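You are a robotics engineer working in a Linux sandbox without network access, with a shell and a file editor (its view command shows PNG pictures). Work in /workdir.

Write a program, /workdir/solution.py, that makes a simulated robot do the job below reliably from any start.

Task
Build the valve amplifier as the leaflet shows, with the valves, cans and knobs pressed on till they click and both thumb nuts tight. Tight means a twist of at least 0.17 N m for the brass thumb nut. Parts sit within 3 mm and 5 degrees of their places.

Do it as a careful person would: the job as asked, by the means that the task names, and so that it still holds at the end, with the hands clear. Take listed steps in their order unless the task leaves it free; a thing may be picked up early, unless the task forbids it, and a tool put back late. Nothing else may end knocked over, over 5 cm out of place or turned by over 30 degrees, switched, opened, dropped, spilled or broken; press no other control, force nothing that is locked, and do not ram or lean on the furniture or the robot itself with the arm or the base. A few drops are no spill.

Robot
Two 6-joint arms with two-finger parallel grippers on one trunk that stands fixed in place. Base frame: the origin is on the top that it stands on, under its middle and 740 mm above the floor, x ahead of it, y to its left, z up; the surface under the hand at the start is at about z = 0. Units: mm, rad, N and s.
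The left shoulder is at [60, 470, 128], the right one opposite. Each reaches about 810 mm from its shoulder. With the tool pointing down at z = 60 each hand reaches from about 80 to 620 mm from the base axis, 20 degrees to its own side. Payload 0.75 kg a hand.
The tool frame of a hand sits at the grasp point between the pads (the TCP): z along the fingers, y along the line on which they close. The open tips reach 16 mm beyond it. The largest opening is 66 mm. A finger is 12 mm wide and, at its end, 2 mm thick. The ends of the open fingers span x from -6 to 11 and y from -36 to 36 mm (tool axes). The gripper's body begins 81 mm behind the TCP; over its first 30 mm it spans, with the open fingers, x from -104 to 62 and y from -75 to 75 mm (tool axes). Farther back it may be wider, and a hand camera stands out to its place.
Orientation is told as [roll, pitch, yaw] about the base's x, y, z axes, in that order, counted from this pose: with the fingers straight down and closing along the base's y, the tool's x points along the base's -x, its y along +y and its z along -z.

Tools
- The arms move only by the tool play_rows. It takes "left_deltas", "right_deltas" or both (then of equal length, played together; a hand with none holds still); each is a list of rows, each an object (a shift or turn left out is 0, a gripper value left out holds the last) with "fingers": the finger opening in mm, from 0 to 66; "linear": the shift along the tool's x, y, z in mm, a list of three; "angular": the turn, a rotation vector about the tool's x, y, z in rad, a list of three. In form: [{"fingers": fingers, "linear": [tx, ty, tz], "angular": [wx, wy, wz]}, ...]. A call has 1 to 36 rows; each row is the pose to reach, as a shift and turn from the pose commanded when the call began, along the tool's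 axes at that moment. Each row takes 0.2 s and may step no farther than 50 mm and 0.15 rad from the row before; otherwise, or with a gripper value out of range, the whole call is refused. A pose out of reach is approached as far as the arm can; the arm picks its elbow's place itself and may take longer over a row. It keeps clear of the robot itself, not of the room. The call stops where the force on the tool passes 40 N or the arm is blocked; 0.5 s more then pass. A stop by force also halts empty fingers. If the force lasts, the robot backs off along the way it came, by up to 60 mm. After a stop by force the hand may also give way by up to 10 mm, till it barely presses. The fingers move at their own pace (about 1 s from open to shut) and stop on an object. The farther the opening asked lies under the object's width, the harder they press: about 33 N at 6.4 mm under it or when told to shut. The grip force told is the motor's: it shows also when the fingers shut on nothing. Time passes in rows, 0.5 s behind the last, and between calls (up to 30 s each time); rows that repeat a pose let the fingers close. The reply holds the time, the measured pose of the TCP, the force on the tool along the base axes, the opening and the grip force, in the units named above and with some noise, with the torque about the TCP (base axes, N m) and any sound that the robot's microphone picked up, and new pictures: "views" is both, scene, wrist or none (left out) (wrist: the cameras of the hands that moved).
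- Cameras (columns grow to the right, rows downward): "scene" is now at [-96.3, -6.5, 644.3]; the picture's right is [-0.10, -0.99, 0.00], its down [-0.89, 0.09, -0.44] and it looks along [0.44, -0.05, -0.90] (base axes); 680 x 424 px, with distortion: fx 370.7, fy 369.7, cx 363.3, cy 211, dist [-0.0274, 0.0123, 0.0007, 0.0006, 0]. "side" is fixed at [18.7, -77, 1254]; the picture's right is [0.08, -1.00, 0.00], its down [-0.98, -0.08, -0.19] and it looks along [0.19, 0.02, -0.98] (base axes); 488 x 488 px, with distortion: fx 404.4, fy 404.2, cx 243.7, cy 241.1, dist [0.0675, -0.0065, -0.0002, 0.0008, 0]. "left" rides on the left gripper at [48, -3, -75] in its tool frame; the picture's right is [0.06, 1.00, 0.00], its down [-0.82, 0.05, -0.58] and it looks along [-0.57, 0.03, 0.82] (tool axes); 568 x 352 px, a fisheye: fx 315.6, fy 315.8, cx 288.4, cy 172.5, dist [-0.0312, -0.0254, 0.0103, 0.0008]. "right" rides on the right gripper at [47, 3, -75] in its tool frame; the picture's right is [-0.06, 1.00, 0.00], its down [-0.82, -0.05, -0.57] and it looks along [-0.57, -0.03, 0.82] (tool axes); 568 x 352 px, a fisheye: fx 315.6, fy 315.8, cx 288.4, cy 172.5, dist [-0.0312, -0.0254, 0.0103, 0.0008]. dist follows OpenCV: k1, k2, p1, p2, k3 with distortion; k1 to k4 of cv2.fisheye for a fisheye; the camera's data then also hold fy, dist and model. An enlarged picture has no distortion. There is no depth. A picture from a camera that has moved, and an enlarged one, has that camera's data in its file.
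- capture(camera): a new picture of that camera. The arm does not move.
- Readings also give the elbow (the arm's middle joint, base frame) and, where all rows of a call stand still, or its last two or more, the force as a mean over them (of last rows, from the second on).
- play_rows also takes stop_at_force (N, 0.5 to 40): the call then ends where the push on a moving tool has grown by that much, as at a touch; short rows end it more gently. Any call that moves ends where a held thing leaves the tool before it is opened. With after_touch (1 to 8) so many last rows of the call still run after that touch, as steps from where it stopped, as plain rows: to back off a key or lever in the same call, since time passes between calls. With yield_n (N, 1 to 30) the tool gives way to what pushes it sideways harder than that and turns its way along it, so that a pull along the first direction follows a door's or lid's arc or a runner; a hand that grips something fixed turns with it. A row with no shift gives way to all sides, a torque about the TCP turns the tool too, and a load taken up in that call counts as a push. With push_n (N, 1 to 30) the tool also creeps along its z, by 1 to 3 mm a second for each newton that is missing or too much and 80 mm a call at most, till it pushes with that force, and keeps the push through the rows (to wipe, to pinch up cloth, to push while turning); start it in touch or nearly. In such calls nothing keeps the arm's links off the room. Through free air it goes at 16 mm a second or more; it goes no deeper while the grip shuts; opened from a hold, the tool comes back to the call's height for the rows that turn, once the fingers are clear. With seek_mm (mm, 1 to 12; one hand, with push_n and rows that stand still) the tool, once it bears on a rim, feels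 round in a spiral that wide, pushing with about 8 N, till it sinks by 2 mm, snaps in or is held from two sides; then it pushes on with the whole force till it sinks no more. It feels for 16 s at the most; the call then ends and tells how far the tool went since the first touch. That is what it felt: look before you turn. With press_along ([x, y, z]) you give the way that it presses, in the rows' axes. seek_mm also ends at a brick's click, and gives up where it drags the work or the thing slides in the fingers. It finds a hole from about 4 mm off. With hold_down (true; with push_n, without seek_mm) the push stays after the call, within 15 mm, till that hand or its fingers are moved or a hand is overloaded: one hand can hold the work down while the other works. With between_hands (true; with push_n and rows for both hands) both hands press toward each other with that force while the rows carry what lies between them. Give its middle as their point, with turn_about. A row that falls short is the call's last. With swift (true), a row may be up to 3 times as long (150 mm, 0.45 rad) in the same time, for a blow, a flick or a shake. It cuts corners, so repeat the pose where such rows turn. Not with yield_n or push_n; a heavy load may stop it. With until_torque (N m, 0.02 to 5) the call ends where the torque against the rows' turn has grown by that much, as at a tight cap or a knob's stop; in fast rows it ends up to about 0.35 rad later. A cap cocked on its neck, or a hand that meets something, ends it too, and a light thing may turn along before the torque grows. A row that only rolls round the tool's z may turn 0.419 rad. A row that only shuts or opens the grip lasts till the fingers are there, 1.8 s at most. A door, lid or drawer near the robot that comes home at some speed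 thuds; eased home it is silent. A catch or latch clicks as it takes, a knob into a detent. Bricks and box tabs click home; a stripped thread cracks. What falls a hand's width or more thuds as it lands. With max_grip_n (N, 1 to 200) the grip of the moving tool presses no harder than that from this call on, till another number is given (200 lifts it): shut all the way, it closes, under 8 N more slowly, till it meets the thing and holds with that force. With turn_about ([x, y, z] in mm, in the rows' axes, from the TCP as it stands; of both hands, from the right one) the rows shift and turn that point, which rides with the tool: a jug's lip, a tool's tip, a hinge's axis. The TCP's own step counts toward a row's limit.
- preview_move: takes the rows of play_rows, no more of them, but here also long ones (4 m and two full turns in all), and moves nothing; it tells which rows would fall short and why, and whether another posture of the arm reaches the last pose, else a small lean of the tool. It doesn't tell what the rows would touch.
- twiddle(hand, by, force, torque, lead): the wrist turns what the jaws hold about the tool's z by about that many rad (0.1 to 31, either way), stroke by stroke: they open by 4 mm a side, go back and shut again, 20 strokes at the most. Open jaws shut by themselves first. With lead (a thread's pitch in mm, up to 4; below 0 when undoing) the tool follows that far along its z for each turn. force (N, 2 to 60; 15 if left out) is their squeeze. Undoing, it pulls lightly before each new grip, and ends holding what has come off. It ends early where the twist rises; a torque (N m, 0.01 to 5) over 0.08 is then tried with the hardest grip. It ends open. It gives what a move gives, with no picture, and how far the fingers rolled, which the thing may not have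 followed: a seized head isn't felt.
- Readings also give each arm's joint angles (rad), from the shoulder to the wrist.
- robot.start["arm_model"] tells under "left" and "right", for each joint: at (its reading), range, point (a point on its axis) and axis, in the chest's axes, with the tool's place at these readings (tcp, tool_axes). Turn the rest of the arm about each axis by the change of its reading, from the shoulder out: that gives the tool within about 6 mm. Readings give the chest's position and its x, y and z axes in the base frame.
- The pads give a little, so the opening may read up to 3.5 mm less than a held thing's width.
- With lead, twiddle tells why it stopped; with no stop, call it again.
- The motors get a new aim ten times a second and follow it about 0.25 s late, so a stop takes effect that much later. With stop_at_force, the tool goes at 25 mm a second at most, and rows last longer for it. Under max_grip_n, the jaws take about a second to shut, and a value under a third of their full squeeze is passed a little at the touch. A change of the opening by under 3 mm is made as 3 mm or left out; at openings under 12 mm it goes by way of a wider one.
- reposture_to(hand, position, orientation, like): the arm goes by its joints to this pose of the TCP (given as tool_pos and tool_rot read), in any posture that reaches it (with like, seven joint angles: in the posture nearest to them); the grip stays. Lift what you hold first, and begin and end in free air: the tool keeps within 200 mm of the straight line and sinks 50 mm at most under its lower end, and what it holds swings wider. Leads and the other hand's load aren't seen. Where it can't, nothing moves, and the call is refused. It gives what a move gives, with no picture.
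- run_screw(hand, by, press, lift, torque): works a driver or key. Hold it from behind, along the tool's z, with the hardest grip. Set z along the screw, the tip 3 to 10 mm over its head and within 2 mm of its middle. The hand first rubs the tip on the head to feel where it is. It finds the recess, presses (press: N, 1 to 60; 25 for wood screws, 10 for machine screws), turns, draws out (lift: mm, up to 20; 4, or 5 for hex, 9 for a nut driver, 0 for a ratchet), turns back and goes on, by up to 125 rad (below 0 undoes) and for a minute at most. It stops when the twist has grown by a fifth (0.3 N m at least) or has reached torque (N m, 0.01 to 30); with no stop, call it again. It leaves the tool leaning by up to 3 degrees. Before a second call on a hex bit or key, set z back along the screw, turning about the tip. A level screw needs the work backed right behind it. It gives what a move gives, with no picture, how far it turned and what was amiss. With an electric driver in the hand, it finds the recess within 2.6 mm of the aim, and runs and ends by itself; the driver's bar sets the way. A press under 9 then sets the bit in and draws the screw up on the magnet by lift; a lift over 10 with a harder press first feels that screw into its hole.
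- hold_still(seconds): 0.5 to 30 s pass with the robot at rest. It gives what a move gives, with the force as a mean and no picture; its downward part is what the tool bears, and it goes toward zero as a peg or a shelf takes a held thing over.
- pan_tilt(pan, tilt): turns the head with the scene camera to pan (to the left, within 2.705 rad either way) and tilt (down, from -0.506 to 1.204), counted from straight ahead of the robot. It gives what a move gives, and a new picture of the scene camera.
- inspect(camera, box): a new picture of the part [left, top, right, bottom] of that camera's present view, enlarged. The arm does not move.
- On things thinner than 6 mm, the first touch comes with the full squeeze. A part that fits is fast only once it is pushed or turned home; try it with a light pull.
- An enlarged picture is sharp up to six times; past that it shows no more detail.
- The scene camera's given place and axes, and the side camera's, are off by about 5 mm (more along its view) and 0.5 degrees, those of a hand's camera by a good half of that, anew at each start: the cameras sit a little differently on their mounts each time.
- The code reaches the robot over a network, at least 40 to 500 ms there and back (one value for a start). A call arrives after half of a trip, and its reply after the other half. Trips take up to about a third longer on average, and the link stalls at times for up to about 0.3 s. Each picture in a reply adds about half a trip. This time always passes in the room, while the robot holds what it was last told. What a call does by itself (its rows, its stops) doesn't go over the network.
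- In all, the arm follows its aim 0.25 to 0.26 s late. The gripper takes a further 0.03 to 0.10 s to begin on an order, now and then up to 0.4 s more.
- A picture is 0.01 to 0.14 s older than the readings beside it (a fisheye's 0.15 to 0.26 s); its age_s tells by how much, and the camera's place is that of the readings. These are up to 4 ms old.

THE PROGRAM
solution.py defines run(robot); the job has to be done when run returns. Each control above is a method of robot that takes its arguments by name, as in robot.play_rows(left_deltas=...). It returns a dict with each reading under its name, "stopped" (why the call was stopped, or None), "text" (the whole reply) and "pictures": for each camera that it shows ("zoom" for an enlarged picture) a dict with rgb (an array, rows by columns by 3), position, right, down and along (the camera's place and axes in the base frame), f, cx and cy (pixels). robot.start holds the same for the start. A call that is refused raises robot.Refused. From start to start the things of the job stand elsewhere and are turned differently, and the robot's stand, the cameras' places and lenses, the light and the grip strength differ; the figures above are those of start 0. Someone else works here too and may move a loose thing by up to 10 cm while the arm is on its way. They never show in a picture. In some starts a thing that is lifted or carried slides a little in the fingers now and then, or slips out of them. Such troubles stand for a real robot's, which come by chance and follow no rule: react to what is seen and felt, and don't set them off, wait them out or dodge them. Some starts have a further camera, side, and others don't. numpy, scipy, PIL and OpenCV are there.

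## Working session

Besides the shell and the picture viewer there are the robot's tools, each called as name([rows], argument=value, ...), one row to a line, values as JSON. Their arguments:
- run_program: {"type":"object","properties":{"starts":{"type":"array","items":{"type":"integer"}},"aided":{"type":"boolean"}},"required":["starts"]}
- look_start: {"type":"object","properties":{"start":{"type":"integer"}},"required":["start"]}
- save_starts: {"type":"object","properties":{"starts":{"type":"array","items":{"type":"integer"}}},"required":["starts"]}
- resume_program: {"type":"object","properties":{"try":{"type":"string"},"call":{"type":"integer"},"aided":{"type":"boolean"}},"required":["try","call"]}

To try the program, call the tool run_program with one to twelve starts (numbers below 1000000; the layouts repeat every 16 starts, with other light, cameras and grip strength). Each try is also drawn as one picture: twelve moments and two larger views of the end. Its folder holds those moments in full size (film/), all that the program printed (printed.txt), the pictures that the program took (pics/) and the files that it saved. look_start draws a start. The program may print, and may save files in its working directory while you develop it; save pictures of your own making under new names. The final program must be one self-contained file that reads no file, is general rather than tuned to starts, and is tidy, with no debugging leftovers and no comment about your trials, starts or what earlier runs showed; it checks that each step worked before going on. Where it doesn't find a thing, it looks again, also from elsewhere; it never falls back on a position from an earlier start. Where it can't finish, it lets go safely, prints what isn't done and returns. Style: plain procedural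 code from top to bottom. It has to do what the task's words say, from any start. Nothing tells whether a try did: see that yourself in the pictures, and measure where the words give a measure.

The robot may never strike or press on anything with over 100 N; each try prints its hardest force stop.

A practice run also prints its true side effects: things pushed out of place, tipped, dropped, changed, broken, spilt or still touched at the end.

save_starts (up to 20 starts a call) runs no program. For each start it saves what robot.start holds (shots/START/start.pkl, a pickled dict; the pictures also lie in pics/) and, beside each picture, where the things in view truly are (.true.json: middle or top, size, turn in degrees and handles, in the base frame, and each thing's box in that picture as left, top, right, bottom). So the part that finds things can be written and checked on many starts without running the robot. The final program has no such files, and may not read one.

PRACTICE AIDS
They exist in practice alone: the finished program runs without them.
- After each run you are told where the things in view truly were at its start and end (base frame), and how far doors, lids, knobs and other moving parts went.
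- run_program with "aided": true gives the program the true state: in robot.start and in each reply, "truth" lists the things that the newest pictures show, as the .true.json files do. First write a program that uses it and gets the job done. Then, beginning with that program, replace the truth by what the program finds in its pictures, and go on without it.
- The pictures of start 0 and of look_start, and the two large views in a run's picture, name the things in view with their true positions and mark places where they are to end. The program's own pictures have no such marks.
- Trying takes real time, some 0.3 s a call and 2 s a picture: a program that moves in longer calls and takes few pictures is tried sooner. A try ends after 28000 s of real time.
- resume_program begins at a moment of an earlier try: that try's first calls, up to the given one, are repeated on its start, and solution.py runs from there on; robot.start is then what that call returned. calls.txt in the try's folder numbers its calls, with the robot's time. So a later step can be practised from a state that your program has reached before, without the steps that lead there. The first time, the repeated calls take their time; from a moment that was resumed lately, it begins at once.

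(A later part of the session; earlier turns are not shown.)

View /workdir/v/e046.png

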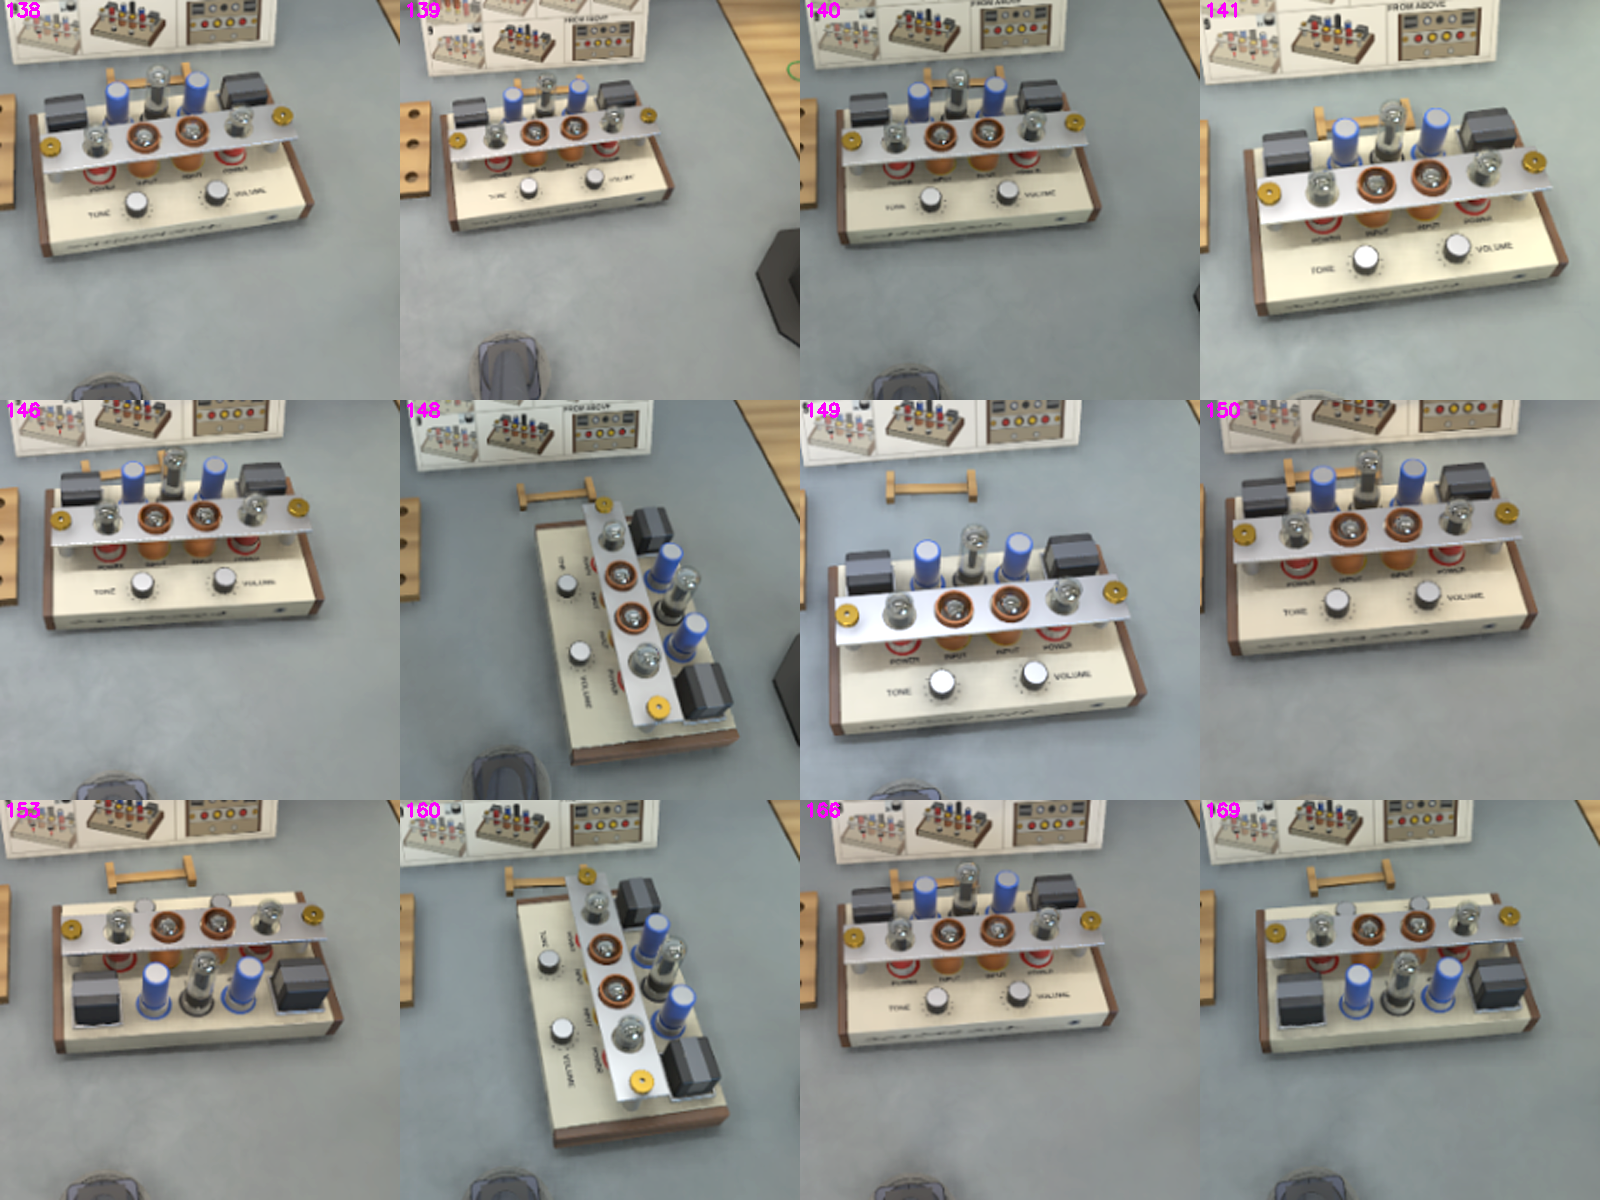

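```bash
cd /workdir; cmp solution.py runs/046_start166/solution.py && cmp solution.py runs/045_start126/solution.py && echo same; grep -n "#" solution.py | grep -v "# ------" | cut -c1-150; grep -nE "truth|pickle|imread|imwrite|np\.load|np\.save|\bopen\(|sleep" solution.py; grep -c "slipped" runs/04[56]_start*/printed.txt | grep -v ":0"; grep -c "met something" runs/04[56]_start*/printed.txt | grep -v ":0"; grep -l "Not fitted" runs/04[56]_start*/printed.txt; tail -12 solution.py
```

```text
same
20:# All that the program has found out so far; run() fills it.
120:LOWEST = np.array([-2.6, -1.5, 0.42, -2.3, 0.3, -2.98])  # clear of the stops and of singular postures
124:# Friction leaves each joint short of its aim. It lags by USUAL_LAG when it goes the way of the
125:# sign of DEAD_BAND, as it does on the way down, and by DEAD_BAND less when it goes the other way.
129:STIFFNESS = np.array([135, 280, 390, 65, 105, 5]) * 1000.0  # N mm for each rad of lag
264:        if arm.held and arm.held.kind is TRANSFORMER:  # at full stretch the shoulder lifts this load only slowly
427:# Each colour's log(red / green), log(blue / green) and log(brightness) against the chassis's
428:# plate: the middles, then the spreads.
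527:# The chassis's frame lies on the table under its middle, x along it and y towards its back.
543:# The leaflet's steps in their order: each part's kind and its seat on the chassis.
762:    if S.leaflet is not None:  # it tips at a touch, so nothing goes under its sheet, and it gets a wide berth
784:# The gripper's rail, its camera and the bracket behind, as middles and half sizes in the tool frame.
877:    if abs(S.arms[hand].lag - USUAL_LAG).max() > 0.02:  # too much for friction: the robot may have changed a command
913:HEAD_POSES = ((-0.1, 0.98), (-0.16, 1.02), (-0.04, 0.95))  # pan and tilt; each new attempt takes the next
981:# How far the joints' zeros, the arm's base and the camera's mount may be off.
1172:    if kind is SPACER and lying:  # only its sheen tells it from other grey things
1175:    if kind in (RECTIFIER, POWER_VALVE, INPUT_VALVE) and lying:  # glass hardly shows against the table
1379:    across = np.cross(axis, UP) if kind in (KNOB, NUT) else axis  # only their faces tell which way round these two lie
1449:DETOUR = 22.0  # what putting a part down and taking it anew costs, in mm of room for the fingers
1532:    askew = abs(choices[:, 2, 1])  # a plate held askew by its edges tips out of the grip easily
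1546:    faces = quarters if kind.most_tilt == np.pi else np.fmod(quarters, 2)  # a tube is the same either way up
1907:WRIST_FRICTION = 0.06  # its share of the twist that is read
2017:        settle(hand, tool, within=1.8, run_up=0.6 * RUN_UP)  # a longer one would lift the fingertips over the nut
2036:            # A twist counts only with the hand in its place: lower down, the fingertips rub on the guard.
2050:    # A tall part swings in the fingers when it is dragged, so it is aimed anew before it is made to feel its way.
runs/045_start127/printed.txt:1
runs/045_start128/printed.txt:1
runs/045_start132/printed.txt:1
runs/045_start137/printed.txt:2
runs/046_start138/printed.txt:1
runs/046_start146/printed.txt:3
runs/046_start148/printed.txt:1
runs/046_start166/printed.txt:1
runs/046_start169/printed.txt:1
runs/045_start130/printed.txt:3
runs/045_start133/printed.txt:1
runs/046_start141/printed.txt:1
        set_down(holder(), None)
    back_off()


def run(robot):
    wake(robot)
    going = keep_trying(get_ready, 3)
    while going and len(S.fitted) < len(STEPS):
        going = keep_trying(next_step, 14)
    keep_trying(clear_hands, 4)
    if len(S.fitted) < len(STEPS):
        print("Not fitted: " + ", ".join(kind.name for kind, _ in STEPS[len(S.fitted):]) + ".")
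```

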